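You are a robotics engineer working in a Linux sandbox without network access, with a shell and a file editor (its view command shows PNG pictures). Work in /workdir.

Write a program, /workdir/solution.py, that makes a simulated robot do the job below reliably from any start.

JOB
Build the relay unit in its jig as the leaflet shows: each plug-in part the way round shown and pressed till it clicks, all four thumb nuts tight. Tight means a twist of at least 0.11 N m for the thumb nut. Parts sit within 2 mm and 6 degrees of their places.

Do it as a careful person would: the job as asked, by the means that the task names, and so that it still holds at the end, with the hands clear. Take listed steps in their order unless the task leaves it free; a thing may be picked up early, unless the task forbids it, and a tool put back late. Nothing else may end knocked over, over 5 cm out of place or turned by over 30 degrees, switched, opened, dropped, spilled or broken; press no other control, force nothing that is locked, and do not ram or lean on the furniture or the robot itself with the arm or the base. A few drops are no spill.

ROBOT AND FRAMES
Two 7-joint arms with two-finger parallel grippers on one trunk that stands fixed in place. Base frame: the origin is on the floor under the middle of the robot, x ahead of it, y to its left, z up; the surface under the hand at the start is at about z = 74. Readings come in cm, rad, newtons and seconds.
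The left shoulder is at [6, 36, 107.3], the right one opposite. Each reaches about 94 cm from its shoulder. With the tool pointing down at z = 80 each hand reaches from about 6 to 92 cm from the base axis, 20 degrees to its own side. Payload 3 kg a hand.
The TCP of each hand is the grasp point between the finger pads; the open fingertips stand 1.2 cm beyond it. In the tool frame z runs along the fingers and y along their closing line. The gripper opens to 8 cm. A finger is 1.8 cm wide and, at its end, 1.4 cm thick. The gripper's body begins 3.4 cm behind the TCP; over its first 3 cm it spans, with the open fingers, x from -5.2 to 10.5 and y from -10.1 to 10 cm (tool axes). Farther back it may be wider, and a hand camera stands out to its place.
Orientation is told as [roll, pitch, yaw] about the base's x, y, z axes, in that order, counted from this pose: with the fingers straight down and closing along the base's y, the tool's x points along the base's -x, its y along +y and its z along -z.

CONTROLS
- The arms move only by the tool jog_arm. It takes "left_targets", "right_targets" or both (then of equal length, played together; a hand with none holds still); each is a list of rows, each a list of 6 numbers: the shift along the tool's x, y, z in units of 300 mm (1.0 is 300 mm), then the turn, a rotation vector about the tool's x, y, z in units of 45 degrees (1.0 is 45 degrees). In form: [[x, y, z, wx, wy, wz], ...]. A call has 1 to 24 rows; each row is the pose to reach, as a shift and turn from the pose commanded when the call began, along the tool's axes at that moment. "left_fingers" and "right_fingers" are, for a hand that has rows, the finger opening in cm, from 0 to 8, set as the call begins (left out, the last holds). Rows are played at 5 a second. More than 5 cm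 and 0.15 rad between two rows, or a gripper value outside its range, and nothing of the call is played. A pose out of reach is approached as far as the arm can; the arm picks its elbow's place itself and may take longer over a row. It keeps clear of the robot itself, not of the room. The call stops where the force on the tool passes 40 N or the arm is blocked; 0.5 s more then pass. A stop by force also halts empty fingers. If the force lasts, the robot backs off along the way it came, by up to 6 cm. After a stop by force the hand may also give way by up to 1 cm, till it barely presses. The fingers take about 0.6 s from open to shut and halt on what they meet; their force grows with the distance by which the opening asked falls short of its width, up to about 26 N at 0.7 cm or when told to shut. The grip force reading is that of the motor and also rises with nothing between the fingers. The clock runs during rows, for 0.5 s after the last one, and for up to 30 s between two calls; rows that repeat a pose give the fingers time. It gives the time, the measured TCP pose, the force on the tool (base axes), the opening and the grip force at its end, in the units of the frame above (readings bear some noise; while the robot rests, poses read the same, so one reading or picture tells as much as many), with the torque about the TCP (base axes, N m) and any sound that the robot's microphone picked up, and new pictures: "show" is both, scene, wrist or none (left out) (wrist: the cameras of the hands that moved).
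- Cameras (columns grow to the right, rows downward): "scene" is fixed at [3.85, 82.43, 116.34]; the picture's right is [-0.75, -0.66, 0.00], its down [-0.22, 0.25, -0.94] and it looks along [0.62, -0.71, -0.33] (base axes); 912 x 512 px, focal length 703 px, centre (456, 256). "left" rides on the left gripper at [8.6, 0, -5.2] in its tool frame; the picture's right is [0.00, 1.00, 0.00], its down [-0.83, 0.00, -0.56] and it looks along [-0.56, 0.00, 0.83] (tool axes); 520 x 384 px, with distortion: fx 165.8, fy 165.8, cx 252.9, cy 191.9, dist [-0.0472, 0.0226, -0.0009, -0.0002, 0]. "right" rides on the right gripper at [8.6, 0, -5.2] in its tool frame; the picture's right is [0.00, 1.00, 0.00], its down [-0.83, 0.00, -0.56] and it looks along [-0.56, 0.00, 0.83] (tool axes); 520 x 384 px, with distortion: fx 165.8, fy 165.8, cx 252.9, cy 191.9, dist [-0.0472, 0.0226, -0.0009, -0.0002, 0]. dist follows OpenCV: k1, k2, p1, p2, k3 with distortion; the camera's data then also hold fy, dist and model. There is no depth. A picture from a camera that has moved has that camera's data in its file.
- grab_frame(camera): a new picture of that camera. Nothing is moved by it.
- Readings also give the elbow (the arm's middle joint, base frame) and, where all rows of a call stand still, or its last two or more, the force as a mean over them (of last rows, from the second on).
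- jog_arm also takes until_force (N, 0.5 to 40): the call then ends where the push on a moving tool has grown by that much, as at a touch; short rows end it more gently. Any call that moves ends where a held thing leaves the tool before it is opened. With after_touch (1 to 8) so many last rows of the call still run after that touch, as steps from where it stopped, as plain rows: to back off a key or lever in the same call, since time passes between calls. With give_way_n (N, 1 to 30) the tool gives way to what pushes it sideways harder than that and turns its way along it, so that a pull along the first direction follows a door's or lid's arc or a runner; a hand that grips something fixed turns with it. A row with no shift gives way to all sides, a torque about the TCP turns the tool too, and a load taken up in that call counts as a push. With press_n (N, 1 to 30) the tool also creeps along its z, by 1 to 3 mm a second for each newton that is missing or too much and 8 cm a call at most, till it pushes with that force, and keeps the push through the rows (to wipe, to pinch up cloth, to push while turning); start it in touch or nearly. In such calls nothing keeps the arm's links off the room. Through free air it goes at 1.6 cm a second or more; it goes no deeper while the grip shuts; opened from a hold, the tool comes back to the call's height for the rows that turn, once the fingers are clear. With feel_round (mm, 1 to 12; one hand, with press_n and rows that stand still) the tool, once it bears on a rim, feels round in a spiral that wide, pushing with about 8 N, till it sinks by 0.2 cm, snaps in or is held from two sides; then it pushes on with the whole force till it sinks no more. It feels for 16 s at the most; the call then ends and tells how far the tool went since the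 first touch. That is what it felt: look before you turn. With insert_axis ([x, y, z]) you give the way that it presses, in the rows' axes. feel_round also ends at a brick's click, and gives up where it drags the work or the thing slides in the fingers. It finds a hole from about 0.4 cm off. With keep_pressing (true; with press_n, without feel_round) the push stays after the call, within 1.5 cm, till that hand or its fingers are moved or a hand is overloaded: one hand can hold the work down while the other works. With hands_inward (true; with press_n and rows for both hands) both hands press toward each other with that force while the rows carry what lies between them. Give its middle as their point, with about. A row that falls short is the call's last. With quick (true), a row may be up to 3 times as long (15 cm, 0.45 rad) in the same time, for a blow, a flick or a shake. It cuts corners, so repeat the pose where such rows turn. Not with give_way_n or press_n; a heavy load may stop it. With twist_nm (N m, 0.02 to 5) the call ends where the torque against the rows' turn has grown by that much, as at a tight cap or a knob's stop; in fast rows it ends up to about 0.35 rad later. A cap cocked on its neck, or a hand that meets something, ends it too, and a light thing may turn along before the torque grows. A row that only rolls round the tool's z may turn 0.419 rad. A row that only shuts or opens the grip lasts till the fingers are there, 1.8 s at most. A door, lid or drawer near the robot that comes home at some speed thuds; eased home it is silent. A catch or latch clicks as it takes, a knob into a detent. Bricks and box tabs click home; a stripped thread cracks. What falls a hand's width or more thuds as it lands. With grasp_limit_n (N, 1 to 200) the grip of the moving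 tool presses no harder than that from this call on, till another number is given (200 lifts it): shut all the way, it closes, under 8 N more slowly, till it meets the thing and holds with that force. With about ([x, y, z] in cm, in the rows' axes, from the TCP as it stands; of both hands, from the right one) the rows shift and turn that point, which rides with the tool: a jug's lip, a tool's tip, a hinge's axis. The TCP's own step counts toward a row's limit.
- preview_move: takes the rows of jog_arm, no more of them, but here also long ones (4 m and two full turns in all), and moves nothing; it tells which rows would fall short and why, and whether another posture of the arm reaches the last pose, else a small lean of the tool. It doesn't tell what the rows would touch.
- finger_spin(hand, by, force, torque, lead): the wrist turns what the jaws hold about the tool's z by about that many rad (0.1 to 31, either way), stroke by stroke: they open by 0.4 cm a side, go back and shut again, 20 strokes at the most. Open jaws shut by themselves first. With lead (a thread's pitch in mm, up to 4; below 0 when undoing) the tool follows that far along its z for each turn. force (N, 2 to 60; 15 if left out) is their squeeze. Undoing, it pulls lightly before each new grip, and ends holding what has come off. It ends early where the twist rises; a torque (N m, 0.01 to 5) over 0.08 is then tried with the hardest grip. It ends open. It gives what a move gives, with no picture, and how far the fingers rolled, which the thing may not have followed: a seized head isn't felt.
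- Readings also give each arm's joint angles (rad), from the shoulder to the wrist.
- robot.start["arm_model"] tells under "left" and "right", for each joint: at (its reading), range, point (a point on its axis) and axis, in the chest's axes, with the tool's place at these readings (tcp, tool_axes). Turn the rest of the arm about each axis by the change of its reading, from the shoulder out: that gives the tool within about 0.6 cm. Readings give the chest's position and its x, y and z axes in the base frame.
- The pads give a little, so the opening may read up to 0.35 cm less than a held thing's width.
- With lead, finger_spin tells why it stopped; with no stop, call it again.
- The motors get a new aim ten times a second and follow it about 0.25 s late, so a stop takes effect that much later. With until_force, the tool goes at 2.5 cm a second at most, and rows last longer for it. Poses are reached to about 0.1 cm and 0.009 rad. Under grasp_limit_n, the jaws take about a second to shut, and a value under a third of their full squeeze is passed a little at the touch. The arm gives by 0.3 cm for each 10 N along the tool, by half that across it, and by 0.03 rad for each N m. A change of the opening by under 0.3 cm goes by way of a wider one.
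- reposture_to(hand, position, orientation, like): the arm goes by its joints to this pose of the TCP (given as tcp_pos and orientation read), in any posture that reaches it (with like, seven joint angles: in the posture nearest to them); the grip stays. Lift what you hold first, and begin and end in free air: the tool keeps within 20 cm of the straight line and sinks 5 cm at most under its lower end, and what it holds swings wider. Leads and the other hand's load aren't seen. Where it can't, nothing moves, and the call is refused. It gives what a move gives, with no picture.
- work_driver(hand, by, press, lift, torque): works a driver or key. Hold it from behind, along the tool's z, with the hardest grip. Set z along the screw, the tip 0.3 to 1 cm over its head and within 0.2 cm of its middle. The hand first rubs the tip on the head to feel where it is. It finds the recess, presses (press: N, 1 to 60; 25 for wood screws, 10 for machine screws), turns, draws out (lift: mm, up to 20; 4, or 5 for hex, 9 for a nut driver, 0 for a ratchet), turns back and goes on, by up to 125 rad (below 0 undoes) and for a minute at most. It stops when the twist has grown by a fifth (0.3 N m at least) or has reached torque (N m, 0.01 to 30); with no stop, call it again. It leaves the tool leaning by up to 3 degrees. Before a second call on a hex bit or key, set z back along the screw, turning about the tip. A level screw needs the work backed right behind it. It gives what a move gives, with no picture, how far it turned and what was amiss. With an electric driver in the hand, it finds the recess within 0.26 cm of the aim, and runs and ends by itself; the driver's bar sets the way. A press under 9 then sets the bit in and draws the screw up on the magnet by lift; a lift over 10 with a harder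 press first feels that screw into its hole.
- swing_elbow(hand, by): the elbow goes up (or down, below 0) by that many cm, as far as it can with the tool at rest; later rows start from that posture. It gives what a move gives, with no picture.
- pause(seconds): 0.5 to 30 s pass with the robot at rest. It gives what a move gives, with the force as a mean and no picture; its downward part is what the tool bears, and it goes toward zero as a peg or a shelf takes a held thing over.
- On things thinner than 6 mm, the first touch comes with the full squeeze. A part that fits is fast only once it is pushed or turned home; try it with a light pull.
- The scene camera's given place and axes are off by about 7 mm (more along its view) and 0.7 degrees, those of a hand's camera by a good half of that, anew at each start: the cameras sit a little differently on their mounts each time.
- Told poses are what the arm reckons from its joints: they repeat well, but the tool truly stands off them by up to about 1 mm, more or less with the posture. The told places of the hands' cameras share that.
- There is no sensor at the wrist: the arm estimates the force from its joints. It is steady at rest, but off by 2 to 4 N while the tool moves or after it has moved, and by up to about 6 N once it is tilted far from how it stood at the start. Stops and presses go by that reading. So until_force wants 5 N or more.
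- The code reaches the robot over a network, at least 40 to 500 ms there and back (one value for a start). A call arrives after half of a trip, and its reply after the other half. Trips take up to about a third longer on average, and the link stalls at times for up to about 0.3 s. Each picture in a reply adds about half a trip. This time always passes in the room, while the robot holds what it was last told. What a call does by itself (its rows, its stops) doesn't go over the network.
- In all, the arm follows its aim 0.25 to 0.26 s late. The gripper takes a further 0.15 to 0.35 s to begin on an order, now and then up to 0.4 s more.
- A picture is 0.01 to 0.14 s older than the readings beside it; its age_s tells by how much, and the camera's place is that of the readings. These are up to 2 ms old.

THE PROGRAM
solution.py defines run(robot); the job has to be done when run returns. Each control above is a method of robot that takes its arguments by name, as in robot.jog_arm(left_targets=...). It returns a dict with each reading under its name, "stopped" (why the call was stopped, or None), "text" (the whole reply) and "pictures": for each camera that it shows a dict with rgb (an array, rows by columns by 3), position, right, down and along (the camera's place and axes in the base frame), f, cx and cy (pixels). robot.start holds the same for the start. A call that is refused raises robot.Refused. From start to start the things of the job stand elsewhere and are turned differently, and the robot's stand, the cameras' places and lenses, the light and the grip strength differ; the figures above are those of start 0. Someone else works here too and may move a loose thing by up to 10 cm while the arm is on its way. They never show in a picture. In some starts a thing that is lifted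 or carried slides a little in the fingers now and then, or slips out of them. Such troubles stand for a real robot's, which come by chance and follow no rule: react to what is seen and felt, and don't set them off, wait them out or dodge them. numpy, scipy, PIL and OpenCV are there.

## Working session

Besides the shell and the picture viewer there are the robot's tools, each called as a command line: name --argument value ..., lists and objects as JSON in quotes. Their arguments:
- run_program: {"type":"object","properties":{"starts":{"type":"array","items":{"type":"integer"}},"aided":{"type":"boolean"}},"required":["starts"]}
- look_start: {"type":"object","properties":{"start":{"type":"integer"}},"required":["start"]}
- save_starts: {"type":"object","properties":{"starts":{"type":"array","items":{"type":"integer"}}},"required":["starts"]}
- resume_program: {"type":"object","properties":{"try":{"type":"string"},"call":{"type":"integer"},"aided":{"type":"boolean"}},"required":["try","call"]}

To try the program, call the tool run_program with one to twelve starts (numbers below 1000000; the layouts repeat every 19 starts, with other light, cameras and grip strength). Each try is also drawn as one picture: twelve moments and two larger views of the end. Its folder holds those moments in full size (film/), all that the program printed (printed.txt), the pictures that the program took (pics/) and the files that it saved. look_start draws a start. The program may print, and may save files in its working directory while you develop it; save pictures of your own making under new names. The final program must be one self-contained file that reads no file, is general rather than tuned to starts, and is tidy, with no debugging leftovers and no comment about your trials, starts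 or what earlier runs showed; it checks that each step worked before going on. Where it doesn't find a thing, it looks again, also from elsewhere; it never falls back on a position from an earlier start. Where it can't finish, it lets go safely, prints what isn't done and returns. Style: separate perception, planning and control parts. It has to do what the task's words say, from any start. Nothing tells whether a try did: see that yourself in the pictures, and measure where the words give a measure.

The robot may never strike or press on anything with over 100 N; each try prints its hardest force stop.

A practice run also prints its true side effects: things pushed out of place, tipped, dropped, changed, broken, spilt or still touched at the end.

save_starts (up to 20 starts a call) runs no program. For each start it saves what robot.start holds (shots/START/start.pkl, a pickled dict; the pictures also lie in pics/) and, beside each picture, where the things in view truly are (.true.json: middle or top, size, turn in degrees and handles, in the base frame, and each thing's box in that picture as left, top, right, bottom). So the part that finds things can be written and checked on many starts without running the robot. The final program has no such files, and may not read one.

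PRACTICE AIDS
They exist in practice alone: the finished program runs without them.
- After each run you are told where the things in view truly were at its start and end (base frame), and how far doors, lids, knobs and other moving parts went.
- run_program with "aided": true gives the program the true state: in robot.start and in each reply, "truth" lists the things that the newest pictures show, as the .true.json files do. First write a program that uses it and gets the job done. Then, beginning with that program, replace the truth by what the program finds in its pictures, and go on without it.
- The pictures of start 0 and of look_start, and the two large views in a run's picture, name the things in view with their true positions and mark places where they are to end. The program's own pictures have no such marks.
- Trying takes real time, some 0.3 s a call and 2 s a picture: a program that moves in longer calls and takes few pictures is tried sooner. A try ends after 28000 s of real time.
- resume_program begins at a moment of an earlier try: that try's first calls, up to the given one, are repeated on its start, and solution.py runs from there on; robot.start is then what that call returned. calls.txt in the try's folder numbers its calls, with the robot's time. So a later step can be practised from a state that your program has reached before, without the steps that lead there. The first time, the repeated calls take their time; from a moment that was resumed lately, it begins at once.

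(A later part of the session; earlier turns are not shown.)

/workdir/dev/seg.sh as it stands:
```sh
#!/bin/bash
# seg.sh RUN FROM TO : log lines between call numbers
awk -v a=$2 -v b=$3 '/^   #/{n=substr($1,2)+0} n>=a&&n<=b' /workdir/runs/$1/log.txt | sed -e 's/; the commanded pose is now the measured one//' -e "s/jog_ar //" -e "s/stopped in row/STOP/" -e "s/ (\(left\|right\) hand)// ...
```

run_program --starts '[2,17,0,4]' --aided true

```text
start 2: the program ran to its end; ended at 8578 s after 940 calls; force stops 0; side effects: none; picture: runs/014_start2/film.png
truly, at the start (base frame, cm): main board middle [69.5, 29.0, 75.5], turned -22.0 degrees; long spacer middle [56.2, -25.1, 76.0], turned 25.0 degrees; long spacer middle [37.2, -36.2, 76.0], turned 109.0 degrees; long spacer middle [77.1, -45.8, 76.0], turned -37.0 degrees; long spacer middle [41.9, -48.6, 76.0], turned 166.0 degrees; guard cover middle [66.4, -35.3, 76.0], turned -90.0 degrees; plug-in relay middle [36.7, 7.7, 75.5], turned -175.0 degrees; plug-in relay middle [42.6, 0.5, 75.5], turned -179.0 degrees; plug-in relay middle [71.1, -8.8, 75.5], turned 76.0 degrees; plug-in relay middle [81.3, 15.1, 75.5], turned 33.0 degrees; red fuse middle [35.4, 13.1, 75.3], turned -86.0 degrees; yellow fuse middle [51.6, -12.8, 75.3], turned 7.0 degrees; logic card middle [55.8, 12.6, 76.2], turned -90.0 degrees; power converter middle [42.0, -6.0, 75.3], turned 162.0 degrees; terminal plug middle [51.1, -2.6, 75.3], turned -152.0 degrees; terminal plug middle [37.2, 29.1, 75.2], turned -159.0 degrees
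truly, at the end (base frame, cm): main board middle [60.2, -11.0, 77.5], turned -90.0 degrees; long spacer middle [64.8, -18.1, 78.2], turned 50.0 degrees; long spacer middle [55.7, -18.8, 78.2], turned 136.0 degrees; long spacer middle [55.7, -3.1, 78.2], turned 158.0 degrees; guard cover middle [60.2, -10.9, 81.2], turned -90.0 degrees; plug-in relay middle [63.3, -15.5, 78.0], turned -90.0 degrees; plug-in relay middle [63.3, -6.5, 78.0], turned -90.0 degrees; plug-in relay middle [63.3, -9.5, 78.0], turned -90.0 degrees; plug-in relay middle [63.3, -12.5, 78.0], turned -90.0 degrees; red fuse middle [59.4, -7.3, 77.8], turned -90.0 degrees; yellow fuse middle [59.4, -4.6, 77.8], turned -90.0 degrees; logic card middle [59.4, -14.6, 78.2], turned -90.0 degrees; power converter middle [59.4, -17.5, 77.8], turned -90.0 degrees; terminal plug middle [55.8, -7.8, 77.7], turned -90.0 degrees; terminal plug middle [55.8, -14.2, 77.7], turned -90.0 degrees; thumb nut middle [55.7, -3.1, 81.1], turned -89.0 degrees
Stopped: a thumb nut could not be fitted. Not fitted: 1 x thumb nut.

start 17: the program ran to its end; ended at 1567 s after 518 calls; force stops 0; side effects: none; picture: runs/014_start17/film.png
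truly, at the start (base frame, cm): main board middle [73.8, 25.0, 76.5], turned -90.0 degrees; long spacer middle [48.8, 4.4, 76.0], turned -140.0 degrees; long spacer middle [36.4, -13.6, 76.0], turned -28.0 degrees; long spacer middle [50.7, -33.1, 76.5], turned -47.0 degrees; long spacer middle [61.0, -38.7, 76.0], turned 40.0 degrees; guard cover middle [67.3, -26.1, 76.0], turned -88.0 degrees; plug-in relay middle [84.6, 26.2, 75.5], turned -51.0 degrees; plug-in relay middle [72.8, 6.8, 75.5], turned 146.0 degrees; plug-in relay middle [55.2, 12.9, 75.5], turned -4.0 degrees; plug-in relay middle [44.2, 10.6, 75.5], turned -154.0 degrees; red fuse middle [62.5, 35.6, 75.6], turned -8.0 degrees; yellow fuse middle [41.1, 16.4, 75.3], turned 8.0 degrees; logic card middle [55.8, 22.6, 76.2], turned -90.0 degrees; power converter middle [52.1, 41.3, 75.3], turned 123.0 degrees; terminal plug middle [43.9, -1.6, 75.2], turned -124.0 degrees; terminal plug middle [49.6, -2.1, 75.2], turned 73.0 degrees
truly, at the end (base frame, cm): main board middle [60.3, -1.1, 77.5], turned -90.0 degrees; long spacer middle [64.9, -8.0, 78.2], turned -129.0 degrees; long spacer middle [55.7, -8.8, 78.2], turned -70.0 degrees; long spacer middle [55.7, 6.8, 78.2], turned -49.0 degrees; long spacer middle [64.9, 6.1, 78.2], turned 144.0 degrees; guard cover middle [60.3, -1.0, 81.2], turned -90.0 degrees; plug-in relay middle [63.4, 3.4, 78.0], turned -90.0 degrees; plug-in relay middle [63.4, -2.6, 78.0], turned -90.0 degrees; plug-in relay middle [63.4, -5.6, 78.0], turned -90.0 degrees; plug-in relay middle [63.4, 0.4, 78.0], turned -90.0 degrees; red fuse middle [59.5, 2.6, 77.8], turned 90.0 degrees; yellow fuse middle [59.5, 5.3, 77.8], turned 90.0 degrees; logic card middle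 [59.5, -4.7, 78.2], turned -90.0 degrees; power converter middle [59.5, -7.6, 77.8], turned -90.0 degrees; terminal plug middle [55.9, -4.3, 77.7], turned -91.0 degrees; terminal plug middle [55.9, 2.1, 77.7], turned -90.0 degrees
The relay unit is built.

start 0: the program ran to its end; ended at 1620 s after 573 calls; force stops 0; side effects: none; picture: runs/014_start0/film.png
truly, at the start (base frame, cm): main board middle [71.7, 46.1, 75.9], turned -9.0 degrees; long spacer middle [58.1, -6.8, 76.0], turned -133.0 degrees; long spacer middle [59.1, -1.9, 76.0], turned 0.0 degrees; long spacer middle [53.2, -7.8, 76.0], turned 153.0 degrees; long spacer middle [81.6, 4.4, 76.0], turned -126.0 degrees; guard cover middle [74.4, -41.0, 75.0], turned -154.0 degrees; plug-in relay middle [62.0, 21.9, 76.0], turned 102.0 degrees; plug-in relay middle [54.3, 4.6, 75.5], turned -113.0 degrees; plug-in relay middle [76.8, 32.2, 74.6], turned -31.0 degrees; plug-in relay middle [84.2, -7.7, 75.5], turned -31.0 degrees; red fuse middle [41.2, 24.9, 75.3], turned 19.0 degrees; yellow fuse middle [76.8, 17.0, 75.3], turned 147.0 degrees; logic card middle [65.8, 27.6, 76.2], turned -90.0 degrees; power converter middle [56.6, 16.7, 75.3], turned 7.0 degrees; terminal plug middle [50.5, 29.4, 75.2], turned -126.0 degrees; terminal plug middle [58.6, 9.3, 75.2], turned -12.0 degrees
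truly, at the end (base frame, cm): main board middle [70.3, 3.9, 77.5], turned -90.0 degrees; long spacer middle [65.7, 11.8, 78.2], turned 149.0 degrees; long spacer middle [74.9, 11.0, 78.2], turned -90.0 degrees; long spacer middle [65.7, -3.9, 78.2], turned 6.0 degrees; long spacer middle [74.9, -3.2, 78.2], turned -175.0 degrees; guard cover middle [70.3, 4.0, 81.2], turned -90.0 degrees; plug-in relay middle [73.4, 8.4, 78.0], turned -90.0 degrees; plug-in relay middle [73.4, 5.4, 78.0], turned -90.0 degrees; plug-in relay middle [73.4, -0.6, 78.0], turned -90.0 degrees; plug-in relay middle [73.4, 2.4, 78.0], turned -91.0 degrees; red fuse middle [69.5, 7.6, 77.8], turned 89.0 degrees; yellow fuse middle [69.5, 10.3, 77.8], turned 90.0 degrees; logic card middle [69.5, 0.3, 78.2], turned -91.0 degrees; power converter middle [69.4, -2.6, 77.8], turned -90.0 degrees; terminal plug middle [65.9, 7.1, 77.7], turned -90.0 degrees; terminal plug middle [65.9, 0.7, 77.7], turned -90.0 degrees
The relay unit is built.

start 4: the program ran to its end; ended at 2144 s after 834 calls; force stops 0; side effects: none; picture: runs/014_start4/film.png
truly, at the start (base frame, cm): main board middle [83.6, 34.4, 76.2], turned -84.0 degrees; long spacer middle [71.0, 13.6, 76.0], turned -97.0 degrees; long spacer middle [79.5, -17.8, 76.0], turned 140.0 degrees; long spacer middle [51.0, -0.9, 76.0], turned 166.0 degrees; long spacer middle [43.0, -30.9, 76.0], turned 174.0 degrees; guard cover middle [70.4, -39.4, 75.6], turned -106.0 degrees; plug-in relay middle [50.5, 5.5, 75.5], turned -41.0 degrees; plug-in relay middle [70.5, 39.5, 75.5], turned 51.0 degrees; plug-in relay middle [87.3, 20.6, 75.5], turned 34.0 degrees; plug-in relay middle [76.2, 8.7,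 75.5], turned 36.0 degrees; red fuse middle [56.6, 11.8, 75.3], turned -169.0 degrees; yellow fuse middle [77.0, -2.8, 75.3], turned -133.0 degrees; logic card middle [60.8, 22.6, 76.2], turned -90.0 degrees; power converter middle [45.8, 7.6, 75.3], turned -114.0 degrees; terminal plug middle [70.9, 21.4, 74.7], turned 96.0 degrees; terminal plug middle [51.8, 30.8, 75.6], turned -179.0 degrees
truly, at the end (base frame, cm): main board middle [65.2, -1.1, 77.5], turned -90.0 degrees; long spacer middle [69.9, 6.1, 78.2], turned 155.0 degrees; long spacer middle [60.7, 6.8, 78.2], turned -67.0 degrees; long spacer middle [69.9, -8.1, 78.2], turned -114.0 degrees; long spacer middle [60.7, -8.8, 78.2], turned 170.0 degrees; guard cover middle [65.3, -1.0, 81.2], turned -90.0 degrees; plug-in relay middle [68.3, 3.4, 78.0], turned -90.0 degrees; plug-in relay middle [68.3, -2.6, 78.0], turned -90.0 degrees; plug-in relay middle [68.3, 0.4, 78.0], turned -90.0 degrees; plug-in relay middle [68.3, -5.6, 78.0], turned -90.0 degrees; red fuse middle [64.4, 2.6, 77.8], turned -90.0 degrees; yellow fuse middle [64.4, 5.3, 77.8], turned -90.0 degrees; logic card middle [64.4, -4.7, 78.2], turned -90.0 degrees; power converter middle [64.4, -7.6, 77.8], turned -90.0 degrees; terminal plug middle [60.8, -4.3, 77.7], turned -90.0 degrees; terminal plug middle [60.8, 2.1, 77.7], turned -90.0 degrees
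The relay unit is built.
```

```bash
cd /workdir && for r in 2 17 0 4; do echo "--- $r"; grep -E '^!!|STAGE|END|NONE' runs/014_start$r/log.txt | cut -c1-170 | uniq -c | head -30; done; ls runs/014_start17; cat runs/014_start17/printed.txt | cut -c1-600 | tail -8
```

```text
--- 2
      1 !! Setback: the thumb nut is no longer where it was.
      1 !! Setback: the right hand fell short: stopped in row 18 (right hand): the held thing left the tool; the commanded pose is now the measured one.
      1 !! Setback: the thumb nut did not get tight.
      1 !! Setback: the thumb nut lies otherwise than it seemed.
     26 !! Setback: the thumb nut did not get tight.
      1 !! Setback: the thumb nut lies otherwise than it seemed.
      1 !! Stopped: a thumb nut could not be fitted. Not fitted: 1 x thumb nut.
      1 END real 8710
--- 17
      1   PLAN left relay [72.75  6.83 75.5 ] lean 0 -> ('STAGE', array([38.28, -6.95]), 0) cost 1.8 depth 1.50 w 2.85 tilts [0, 0] 2s
      1 !! The relay unit is built.
      1 END real 1399
--- 0
      1   PLAN right relay [84.1  -7.73 75.39] lean 0 -> ('STAGE', array([54.23,  3.95]), 0) cost 3.9 depth 1.50 w 2.85 tilts [24, 24] 4s
      1   PLAN left relay [76.81 32.12 74.54] lean 90 -> ('STAGE', array([45.24,  9.96]), 90) cost 3.2 depth 0.55 w 2.97 tilts [0, 0] 2s
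      1 !! Setback: the relay lies otherwise than it seemed.
      1   PLAN left relay [76.82 32.13 74.56] lean 90 -> ('STAGE', array([45.24,  9.96]), 90) cost 3.3 depth 0.55 w 2.97 tilts [0, 0] 2s
      1   PLAN right relay [45.22  8.46 74.62] lean 90 -> ('STAGE', array([54.23,  3.95]), 4) cost 8.9 depth 0.75 w 2.85 tilts [27, 59] 1s
      1 !! The relay unit is built.
      1 END real 1447
--- 4
      1 !! Setback: the relay lies otherwise than it seemed.
      1   PLAN right yellow fuse [76.97 -2.74 75.34] lean 0 -> ('STAGE', array([46.33, -3.93]), 0) cost 5.0 depth 1.20 w 2.84 tilts [6, 6] 4s
      1 !! Setback: the power converter is no longer where it was.
      1   PLAN left terminal plug [70.85 21.52 74.72] lean 90 -> ('STAGE', array([43.33, -3.93]), 4) cost 11.2 depth 0.90 w 3.13 tilts [51, 35] 4s
      2 !! Setback: the terminal plug lies otherwise than it seemed.
      1   PLAN right terminal plug [70.83 21.47 74.73] lean 90 -> ('STAGE', array([43.33, -0.93]), 4) cost 12.7 depth 0.90 w 3.13 tilts [51, 35] 3s
      2 !! Setback: the terminal plug lies otherwise than it seemed.
      1   PLAN left terminal plug [70.86 21.52 74.67] lean 90 -> ('STAGE', array([43.33, -3.93]), 4) cost 14.5 depth 0.90 w 3.13 tilts [51, 35] 5s
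      1 !! Setback: the terminal plug lies otherwise than it seemed.
      1 !! Setback: the terminal plug does not go into its seat.
      1 !! Setback: the terminal plug lies otherwise than it seemed.
      1   PLAN left terminal plug [46.76 -4.22 74.67] lean 90 -> ('STAGE', array([43.33, -3.93]), 4) cost 10.4 depth 1.20 w 3.13 tilts [51, 35] 4s
      1 !! Setback: the terminal plug lies otherwise than it seemed.
      1 !! Setback: the terminal plug does not go into its seat.
      1 !! Setback: the terminal plug lies otherwise than it seemed.
      1   PLAN right terminal plug [45.66 -3.81 74.7 ] lean 90 -> ('STAGE', array([46.33, -3.93]), 4) cost 12.1 depth 0.60 w 3.13 tilts [30, 56] 4s
      1 !! Setback: reposture_to was refused: it found no way there; nothing moved.
      1   PLAN right terminal plug [44.57 -3.92 74.73] lean 90 -> ('STAGE', array([46.33,  2.07]), 4) cost 8.4 depth 0.75 w 3.13 tilts [30, 56] 2s
      1   PLAN right thumb nut [77.12 -7.36 74.62] lean 0 -> ('STAGE', array([49.33, -0.93]), 0) cost 3.9 depth 0.75 w 1.96 tilts [6, 6] 3s
      1   PLAN right thumb nut [55.97 -0.31 74.63] lean 0 -> ('STAGE', array([46.33, -0.93]), 0) cost 4.2 depth 0.75 w 1.96 tilts [12, 12] 3s
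      1 !! The relay unit is built.
      1 END real 1924
calls.txt
film
film.png
log.txt
pics
printed.txt
solution.py
v
The relay unit is built.
```

```bash
cd /workdir && grep -n '== thumb' runs/014_start2/log.txt | head -20; grep -E 'finger|nut on|SEATED' runs/014_start17/log.txt | grep -E ' finger |nut on|SEATED' | tail -24 | cut -c1-260
```

```text
384:== thumb nut after call 408, t 712 real 518
390:== thumb nut after call 414, t 725 real 531
418:== thumb nut after call 446, t 930 real 761
442:== thumb nut after call 469, t 1117 real 968
454:== thumb nut after call 482, t 1138 real 983
484:== thumb nut after call 517, t 1348 real 1202
510:== thumb nut after call 542, t 1627 real 1470
517:== thumb nut after call 547, t 1642 real 1479
531:== thumb nut after call 561, t 1897 real 1741
546:== thumb nut after call 574, t 2163 real 1988
561:== thumb nut after call 587, t 2428 real 2251
578:== thumb nut after call 604, t 2696 real 2527
594:== thumb nut after call 618, t 2960 real 2776
610:== thumb nut after call 632, t 3225 real 3032
626:== thumb nut after call 646, t 3488 real 3379
643:== thumb nut after call 663, t 3756 real 3664
659:== thumb nut after call 677, t 4025 real 3944
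676:== thumb nut after call 694, t 4292 real 4221
692:== thumb nut after call 708, t 4558 real 4562
709:== thumb nut after call 725, t 4831 real 4892
  SEATED True [74] s0.64 [-0.04 -0.04 -0.01 -0.63 -0.45 -0.  ]
  SEATED True [79] s0.72 [ 0.03 -0.04  0.03 -0.27 -0.73  0.  ]
  SEATED True [84] s0.93 [-0.04 -0.03  0.03 -0.36 -0.64  0.  ]
  SEATED True [89] s0.87 [ 0.01 -0.03 -0.06  0.03  0.36 -0.24]
  nut on True at [-0.01  0.01  0.42 -0.22  0.19  0.12]
   #441 t867 finger r 0 {'by': 18, 'force': 15, 'torque': 0.16, 'lead': 0.8} [64.9, 6.12, 82.21] F [2.3, -1.3, 0.2] Mz 0.01 w 2.92 0.0   17.994
   #442 t930 finger r 0 {'by': 18, 'force': 15, 'torque': 0.16, 'lead': 0.8} [64.91, 6.26, 81.89] F [0.9, -0.5, 0.9] Mz -0.09 w 2.92 0.1   16.406
   #443 t965 finger r 0 {'by': 18, 'force': 15, 'torque': 0.16, 'lead': 0.8} [64.84, 6.26, 81.87] F [1.5, -0.2, 1.0] Mz -0.05 w 2.95 0.1 the twist at the wrist rose to the torque asked for  3.892
  SEATED True [94] s0.98 [-0.04 -0.07 -0.05  0.15  0.55  0.  ]
  nut on True at [-0.06 -0.02  0.46 -0.04 -0.07  0.04]
   #465 t1066 finger r 0 {'by': 18, 'force': 15, 'torque': 0.16, 'lead': 0.8} [64.9, -7.98, 82.35] F [0.8, -0.4, 0.5] Mz -0.18 w 3.15 0.1   17.994
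   #466 t1128 finger r 0 {'by': 18, 'force': 15, 'torque': 0.16, 'lead': 0.8} [64.95, -8.05, 82.16] F [0.9, -0.7, 0.8] Mz -0.03 w 3.15 0.2   15.882
   #467 t1165 finger r 0 {'by': 18, 'force': 15, 'torque': 0.16, 'lead': 0.8} [64.85, -8.1, 82.05] F [1.9, -1.4, 0.6] Mz -0.01 w 3.15 0.0 the twist at the wrist rose to the torque asked for  4.346
  SEATED True [99] s0.94 [ 0.01 -0.06 -0.09 -0.1  -0.08  0.  ]
  nut on True at [-0.    0.03  0.47 -0.4   0.29 -0.39]
   #488 t1264 finger r 0 {'by': 18, 'force': 15, 'torque': 0.16, 'lead': 0.8} [55.68, 6.9, 82.25] F [0.9, -1.2, 1.6] Mz 0.02 w 2.92 0.1   17.994
   #489 t1327 finger r 0 {'by': 18, 'force': 15, 'torque': 0.16, 'lead': 0.8} [55.67, 6.82, 82.02] F [2.1, -0.7, 0.6] Mz 0.01 w 2.92 0.0   15.882
   #490 t1363 finger r 0 {'by': 18, 'force': 15, 'torque': 0.16, 'lead': 0.8} [55.68, 6.85, 81.98] F [0.8, -1.6, 1.2] Mz -0.01 w 2.96 0.1 the twist at the wrist rose to the torque asked for  4.346
  SEATED True [104] s0.94 [ 0.03 -0.04  0.    0.49 -0.53 -0.  ]
  nut on True at [-0.02 -0.06  0.47 -0.35  0.06 -0.02]
   #511 t1459 finger r 0 {'by': 18, 'force': 15, 'torque': 0.16, 'lead': 0.8} [55.69, -8.76, 82.23] F [0.6, -1.8, -0.6] Mz -0.16 w 3.15 0.0   17.994
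   #512 t1522 finger r 0 {'by': 18, 'force': 15, 'torque': 0.16, 'lead': 0.8} [55.76, -8.74, 81.99] F [1.4, -1.4, 0.7] Mz -0.04 w 3.15 0.0   16.057
   #513 t1558 finger r 0 {'by': 18, 'force': 15, 'torque': 0.16, 'lead': 0.8} [55.75, -8.73, 81.93] F [2.1, -1.4, 1.8] Mz -0.04 w 3.16 0.0 the twist at the wrist rose to the torque asked for  4.8
  SEATED True [109] s0.93 [-0.03 -0.04 -0.05 -0.26  0.01  0.  ]
```

```bash
cd /workdir && dev/seg.sh 014_start2 469 574 200 | grep -v preview | cut -c1-210
```

```text
 #471 t1123 r 15 {right_fingers: 3.36} [39.84 -24.15 81.49] F [-2.0 1.1 -0.5] Mz 0.28 w 3.32 0.2 
 #474 t1126 r 7 {right_fingers: 3.36} [41.64 -30.88 78.39] F [-1.8 1.3 0.9] Mz 0.14 w 3.32 0.0 
 confirm v [102 103] q0.90 s0.90 [ 0.04 0.02 -0.01 -0. -0.01 -0. ] [ 41.54 -30.85 74.61] lean 0 mark 0.00
 #476 t1128 r 2 {right_fingers: 3.36} [41.58 -30.84 77.08] F [-1.6 1.3 0.5] Mz 0.16 w 3.32 0.1 
 #477 t1129 r 6 {until_force: 8} [41.55 -30.87 75.63] F [-1.5 1.4 0.7] Mz 0.24 w 3.32 0.1 
 #478 t1131 r 1 {right_fingers: 0.0} [41.54 -30.87 75.63] F [-1.6 1.1 0.7] Mz 0.23 w 1.8 24.8 
 #479 t1132 r 5 [41.53 -30.9 79.11] F [-1.6 2.0 -2.3] Mz 0.08 w 1.8 25.1 
 #481 t1137 r 18 [55.69 -3.3 84.76] F [-1.8 1.3 0.0] Mz 0.18 w 0.0 17.7 STOP 18: the held thing left the tool thud 
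!! Setback: the right hand fell short: STOP 18: the held thing left the tool.
 #482 t1138 r 1 {right_fingers: 0.0} [55.69 -3.31 84.77] F [-1.3 1.3 0.0] Mz 0.19 w 0.0 18.2 
== thumb nut after call 482 t 1138 real 983
 #484 t1142 r 17 {right_fingers: 8.0} [55.14 -3.0 86.6] F [-1.2 0.5 0.4] Mz 0.27 w 8.01 0.1 
 #487 t1146 r 15 {right_fingers: 8.0} [58.98 -1.41 86.0] F [-0.5 1.2 1.3] Mz 0.39 w 8.01 0.0 
 #490 t1151 r 17 {right_fingers: 8.0} [55.84 -3.93 86.6] F [-2.0 1.6 0.4] Mz 0.14 w 8.01 0.1 
 discover [104 105 106] [(thumb nut [46.6 -15.6 74.3] 0)] missing []
 PLAN left thumb nut [ 31.66 -31.15 74.59] lean 0 -> (-7.8 -4.6) cost 2.6 depth 0.90 w 1.96 tilts [0 0] 2s
 #493 t1159 r 24 [38.2 -58.11 101.99] F [-1.4 1.5 -0.8] Mz 0.25 w 8.01 0.1 
 #495 t1165 l 24 {left_fingers: 3.36} [28.84 -7.36 102.07] F [-1.0 2.7 0.1] Mz -0.1 w 3.34 0.0 
 #496 t1169 l 15 {left_fingers: 3.36} [25.99 -27.14 81.34] F [-0.4 0.0 -0.7] Mz 0.1 w 3.34 0.2 
 #499 t1172 l 7 {left_fingers: 3.36} [31.62 -31.09 78.48] F [-1.6 1.9 -1.2] Mz 0.07 w 3.34 0.0 
 confirm v [107 108] q0.92 s0.92 [ 0.14 -0.11 -0. -0.12 -5.14 -0.01] [ 31.65 -31.02 74.58] lean 5 mark 0.00
 #501 t1174 l 2 {left_fingers: 3.36} [31.73 -31.05 77.04] F [-0.5 0.2 -2.2] Mz 0.1 w 3.34 0.0 
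 #502 t1175 l 6 {until_force: 8} [31.64 -31.03 75.45] F [-0.3 1.9 -2.1] Mz 0.19 w 3.34 0.1 
 #503 t1177 l 1 {left_fingers: 0.0} [31.65 -31.03 75.46] F [-0.2 1.7 -2.1] Mz 0.14 w 1.89 25.4 
 #504 t1178 l 5 [31.66 -31.01 78.97] F [-1.1 -0.2 -3.1] Mz -0.08 w 1.89 25.0 
 #506 t1184 l 24 [55.72 -3.36 84.65] F [-1.3 -0.6 -1.4] Mz -0.01 w 1.89 25.1 
 inhand v109 s0.81 [-0.01 -0.03 -0. -0.02 0.13 0. ] origin moved [-0.01 -0.03 -0. ]
 seat [-0.03 -0.05 -0.01 -0.01 0.03 0.08]
 #508 t1186 l 4 [55.66 -3.2 83.25] F [-0.4 -1.3 -0.4] Mz 0.13 w 1.89 24.9 
 inhand v110 s0.81 [-0.01 -0.01 0.01 0.01 0.14 -0. ] origin moved [-0.01 -0.01 0.01]
 seat [-0.01 -0.06 -0.02 -0.01 0. 0.05]
 #510 t1188 l 3 [55.68 -3.22 82.95] F [0.0 -0.2 -0.7] Mz 0.03 w 1.89 25.2 
 #511 t1190 l 9 {until_force: 5} [55.62 -3.23 82.41] F [0.1 -0.4 0.3] Mz 0.14 w 1.87 25.0 STOP 6: the force on the tool changed by as much as was asked; the commanded pose now lies on the rows line as
 nut on True at [-0.01 -0.01 0.46 0.02 0.24 0.1 ]
 #512 t1251 finger l 0 {by: 18 force: 15 torque: 0.16 lead: 0.8} [55.63 -3.24 82.45] F [-0.5 0.2 -0.5] Mz -0.04 w 3.01 0.0 17.994
 #513 t1311 finger l 0 {by: 18 force: 15 torque: 0.16 lead: 0.8} [55.6 -3.19 82.37] F [0.1 0.8 -1.0] Mz -0.15 w 2.93 0.0 16.406
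 #514 t1345 finger l 0 {by: 18 force: 15 torque: 0.16 lead: 0.8} [55.58 -3.07 82.37] F [-0.6 -0.3 -0.6] Mz -0.12 w 2.9 0.2 the twist at the wrist rose to the torque asked for 3.892
 #515 t1346 l 1 {left_fingers: 3.35} [55.58 -3.07 82.37] F [-0.3 -0.1 -0.9] Mz -0.12 w 3.3 0.1 
 #516 t1348 l 5 [55.56 -3.07 85.25] F [-1.0 0.7 -2.2] Mz -0.15 w 3.3 0.0 
 SEATED True [111] s0.98 [-0.04 -0.01 -0.02 0.47 -0.22 -0. ]
== thumb nut after call 517 t 1348 real 1202
 PLAN right thumb nut [ 46.55 -15.6 74.27] lean 0 -> (7.8 -4.6) cost 2.6 depth 0.60 w 1.96 tilts [0 0] 2s
 #519 t1357 l 24 [38.02 58.03 102.09] F [-2.7 0.7 -1.6] Mz -0.05 w 3.3 0.1 
 #521 t1361 r 19 {right_fingers: 3.36} [47.11 -22.21 81.05] F [-0.9 1.5 1.5] Mz 0.2 w 3.39 0.0 
 #524 t1364 r 7 {right_fingers: 3.36} [46.65 -15.61 78.16] F [-2.1 1.1 -0.4] Mz 0.13 w 3.39 0.1 
 confirm v [112 113] q0.81 s0.81 [-0.03 -0.01 -0.06 -0.01 0.01 0. ] [ 46.58 -15.62 74.21] lean 0 mark 0.00
 #526 t1366 r 3 {right_fingers: 3.36} [46.62 -15.64 76.61] F [-2.1 0.4 0.2] Mz 0.2 w 3.39 0.0 
 #527 t1368 r 5 {until_force: 8} [46.63 -15.56 75.4] F [-1.9 1.2 0.3] Mz 0.27 w 3.39 0.2 
 #528 t1369 r 1 {right_fingers: 0.0} [46.64 -15.56 75.4] F [-2.0 1.7 -0.6] Mz 0.31 w 1.85 24.8 
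 #529 t1370 r 5 [46.57 -15.62 78.93] F [-1.7 0.4 -2.6] Mz 0.18 w 1.85 24.3 
 #531 t1374 r 15 [55.76 -18.93 85.03] F [-1.5 1.6 -2.6] Mz 0.12 w 1.85 24.9 
 inhand v114 s0.56 [ 0. 0.01 0.01 0. -0.02 0. ] origin moved [0. 0.01 0.01]
 seat [ 0. -0.01 -0.03 0.03 -0.01 -0.04]
 #533 t1376 r 4 [55.69 -18.85 83.52] F [-1.7 0.7 -0.3] Mz 0.26 w 1.85 25.3 
 inhand v115 s0.56 [ 0. 0. 0. -0. -0.02 -0. ] origin moved [0. 0. 0.]
 seat [-0.03 -0.03 -0.03 0.03 -0.01 -0.05]
 #535 t1378 r 3 [55.73 -18.9 83.21] F [-0.9 1.2 0.9] Mz 0.2 w 1.85 24.8 
 #536 t1381 r 9 {until_force: 5} [55.7 -18.83 82.26] F [-1.1 0.3 0.3] Mz 0.27 w 1.85 25.4 
 nut on True at [ 0.02 -0.04 0.01 -0. 0.17 0.09]
 #537 t1444 finger r 0 {by: 18 force: 15 torque: 0.16 lead: 0.8} [55.72 -18.92 82.27] F [-0.6 0.6 -0.5] Mz 0.11 w 2.99 0.0 17.994
 #538 t1505 finger r 0 {by: 18 force: 15 torque: 0.16 lead: 0.8} [55.67 -18.92 82.36] F [-1.1 1.5 -0.3] Mz 0.18 w 2.88 0.1 16.057
 #539 t1565 finger r 0 {by: 18 force: 15 torque: 0.16 lead: 0.8} [55.78 -18.88 82.32] F [-1.9 0.8 0.4] Mz 0.17 w 2.88 0.1 15.708
 #540 t1624 finger r 0 {by: 18 force: 15 torque: 0.16 lead: 0.8} [55.66 -18.91 82.37] F [-1.3 -0.6 0.7] Mz 0.2 w 2.88 0.0 15.708
 #541 t1626 r 1 {right_fingers: 3.33} [55.67 -18.91 82.37] F [-1.3 -0.4 0.5] Mz 0.16 w 3.3 0.1 
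 #542 t1627 r 5 [55.56 -19.02 84.93] F [-2.0 1.1 -0.4] Mz 0.11 w 3.3 0.1 
!! Setback: the thumb nut did not get tight.
== thumb nut after call 542 t 1627 real 1470
 PLAN right thumb nut [ 55.64 -18.83 82.3 ] lean 0 -> (7.8 -4.6) cost 1.6 depth 0.90 w 1.96 tilts [0 0] 1s
 #543 t1632 r 7 [55.6 -19.02 102.03] F [-1.1 -0.1 -1.6] Mz 0.19 w 3.3 0.1 
 #544 t1637 repost r 0 {position: [38.05768768599101 -58.012758185872286 101.99603487121301] orientation: [0.0 0.0 0.0] like: [-0.5 -0.3 0.0 2.5 0.0 0.9 -0.5]} [38.02 -58.0 102.03] F [-2.1 2.2 -0.5] M
 #546 t1642 r 18 {right_fingers: 3.36} [55.58 -18.82 86.1] F [-2.2 2.8 0.2] Mz 0.13 w 3.3 0.0 
 confirm v [116] q0.86 s0.86 [ 0.03 0.09 -1.58 0.2 0.19 -0. ] [ 55.6 -18.91 80.72] lean 0 mark 0.00
!! Setback: the thumb nut lies otherwise than it seemed.
== thumb nut after call 547 t 1642 real 1479
 PLAN right thumb nut [ 55.6 -18.91 80.72] lean 0 -> (7.8 -4.6) cost 2.4 depth 0.60 w 1.96 tilts [0 0] 2s
 #549 t1647 r 11 {right_fingers: 3.36} [62.66 -18.92 87.55] F [-1.8 1.2 -1.6] Mz 0.25 w 3.3 0.1 
 #552 t1649 r 7 {right_fingers: 3.36} [55.63 -18.9 84.52] F [-1.1 1.1 -0.3] Mz 0.22 w 3.3 0.1 
 confirm v [117 118] q0.80 s0.80 [-0.02 -0.03 -0.04 -0.02 0. 0. ] [ 55.62 -18.88 80.68] lean 0 mark 0.00
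 #554 t1651 r 2 {right_fingers: 3.36} [55.73 -18.94 83.14] F [-1.5 1.2 -0.3] Mz 0.18 w 3.3 0.0 
 #555 t1653 r 5 {until_force: 8} [55.72 -18.85 81.99] F [-3.2 0.6 1.7] Mz 0.23 w 3.3 0.1 
 #556 t1715 finger r 0 {by: 18 force: 15 torque: 0.16 lead: 0.8} [55.66 -18.89 82.05] F [-1.6 1.1 -0.6] Mz 0.28 w 2.99 0.0 17.802
 #557 t1775 finger r 0 {by: 18 force: 15 torque: 0.16 lead: 0.8} [55.65 -18.9 82.18] F [-1.2 1.8 0.2] Mz 0.18 w 2.9 0.0 15.708
 #558 t1835 finger r 0 {by: 18 force: 15 torque: 0.16 lead: 0.8} [55.66 -18.93 82.32] F [-1.7 1.1 0.3] Mz 0.3 w 2.88 0.0 15.708
 #559 t1894 finger r 0 {by: 18 force: 15 torque: 0.16 lead: 0.8} [55.7 -18.97 82.37] F [-1.9 0.8 1.0] Mz 0.04 w 2.88 0.1 15.708
 #560 t1896 r 1 {right_fingers: 3.33} [55.69 -18.97 82.38] F [-1.9 0.7 0.7] Mz 0.03 w 3.3 0.0 
 #561 t1897 r 5 [55.6 -19.07 84.92] F [-1.3 1.4 0.8] Mz 0.16 w 3.3 0.0 
!! Setback: the thumb nut did not get tight.
== thumb nut after call 561 t 1897 real 1741
 PLAN right thumb nut [ 55.62 -18.88 80.68] lean 0 -> (7.8 -4.6) cost 2.7 depth 0.60 w 1.96 tilts [0 0] 2s
 #562 t1903 r 7 [55.6 -19.0 102.0] F [-0.5 0.6 -1.1] Mz 0.31 w 3.3 0.1 
 #563 t1908 repost r 0 {position: [38.05768768599101 -58.012758185872286 101.99603487121301] orientation: [0.0 0.0 0.0] like: [-0.5 -0.3 0.0 2.5 0.0 0.9 -0.5]} [38.04 -58.04 102.03] F [-0.8 2.3 -0.8] 
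 #565 t1912 r 18 {right_fingers: 3.36} [55.61 -18.89 84.39] F [-1.1 1.0 0.4] Mz 0.2 w 3.3 0.0 
 confirm v [119] q0.89 s0.89 [-0.01 0.06 0.02 0.01 -0.01 0. ] [ 55.63 -18.94 80.69] lean 0 mark 0.00
 #567 t1914 r 2 {right_fingers: 3.36} [55.77 -19.0 83.11] F [-1.9 1.2 1.6] Mz 0.28 w 3.3 0.1 
 #568 t1916 r 4 {until_force: 8} [55.71 -18.94 81.93] F [-1.7 0.7 1.5] Mz 0.32 w 3.3 0.1 
 #569 t1978 finger r 0 {by: 18 force: 15 torque: 0.16 lead: 0.8} [55.73 -18.94 81.97] F [-0.9 2.1 0.8] Mz 0.26 w 2.9 0.1 17.994
 #570 t2039 finger r 0 {by: 18 force: 15 torque: 0.16 lead: 0.8} [55.73 -18.88 82.11] F [-1.9 0.6 1.5] Mz 0.21 w 2.9 0.0 16.581
 #571 t2100 finger r 0 {by: 18 force: 15 torque: 0.16 lead: 0.8} [55.66 -18.89 82.22] F [-1.4 0.8 0.4] Mz 0.3 w 2.9 0.0 15.708
 #572 t2160 finger r 0 {by: 18 force: 15 torque: 0.16 lead: 0.8} [55.68 -18.86 82.3] F [-2.9 0.8 0.2] Mz 0.27 w 2.88 0.1 15.708
 #573 t2161 r 1 {right_fingers: 3.33} [55.68 -18.86 82.3] F [-2.4 0.7 0.9] Mz 0.26 w 3.3 0.0 
 #574 t2163 r 5 [55.67 -18.9 84.88] F [-2.8 2.3 -1.3] Mz 0.35 w 3.3 0.1 
!! Setback: the thumb nut did not get tight.
== thumb nut after call 574 t 2163 real 1988
 PLAN right thumb nut [ 55.63 -18.94 80.69] lean 0 -> (7.8 -4.6) cost 2.9 depth 0.60 w 1.96 tilts [0 0] 2s
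```

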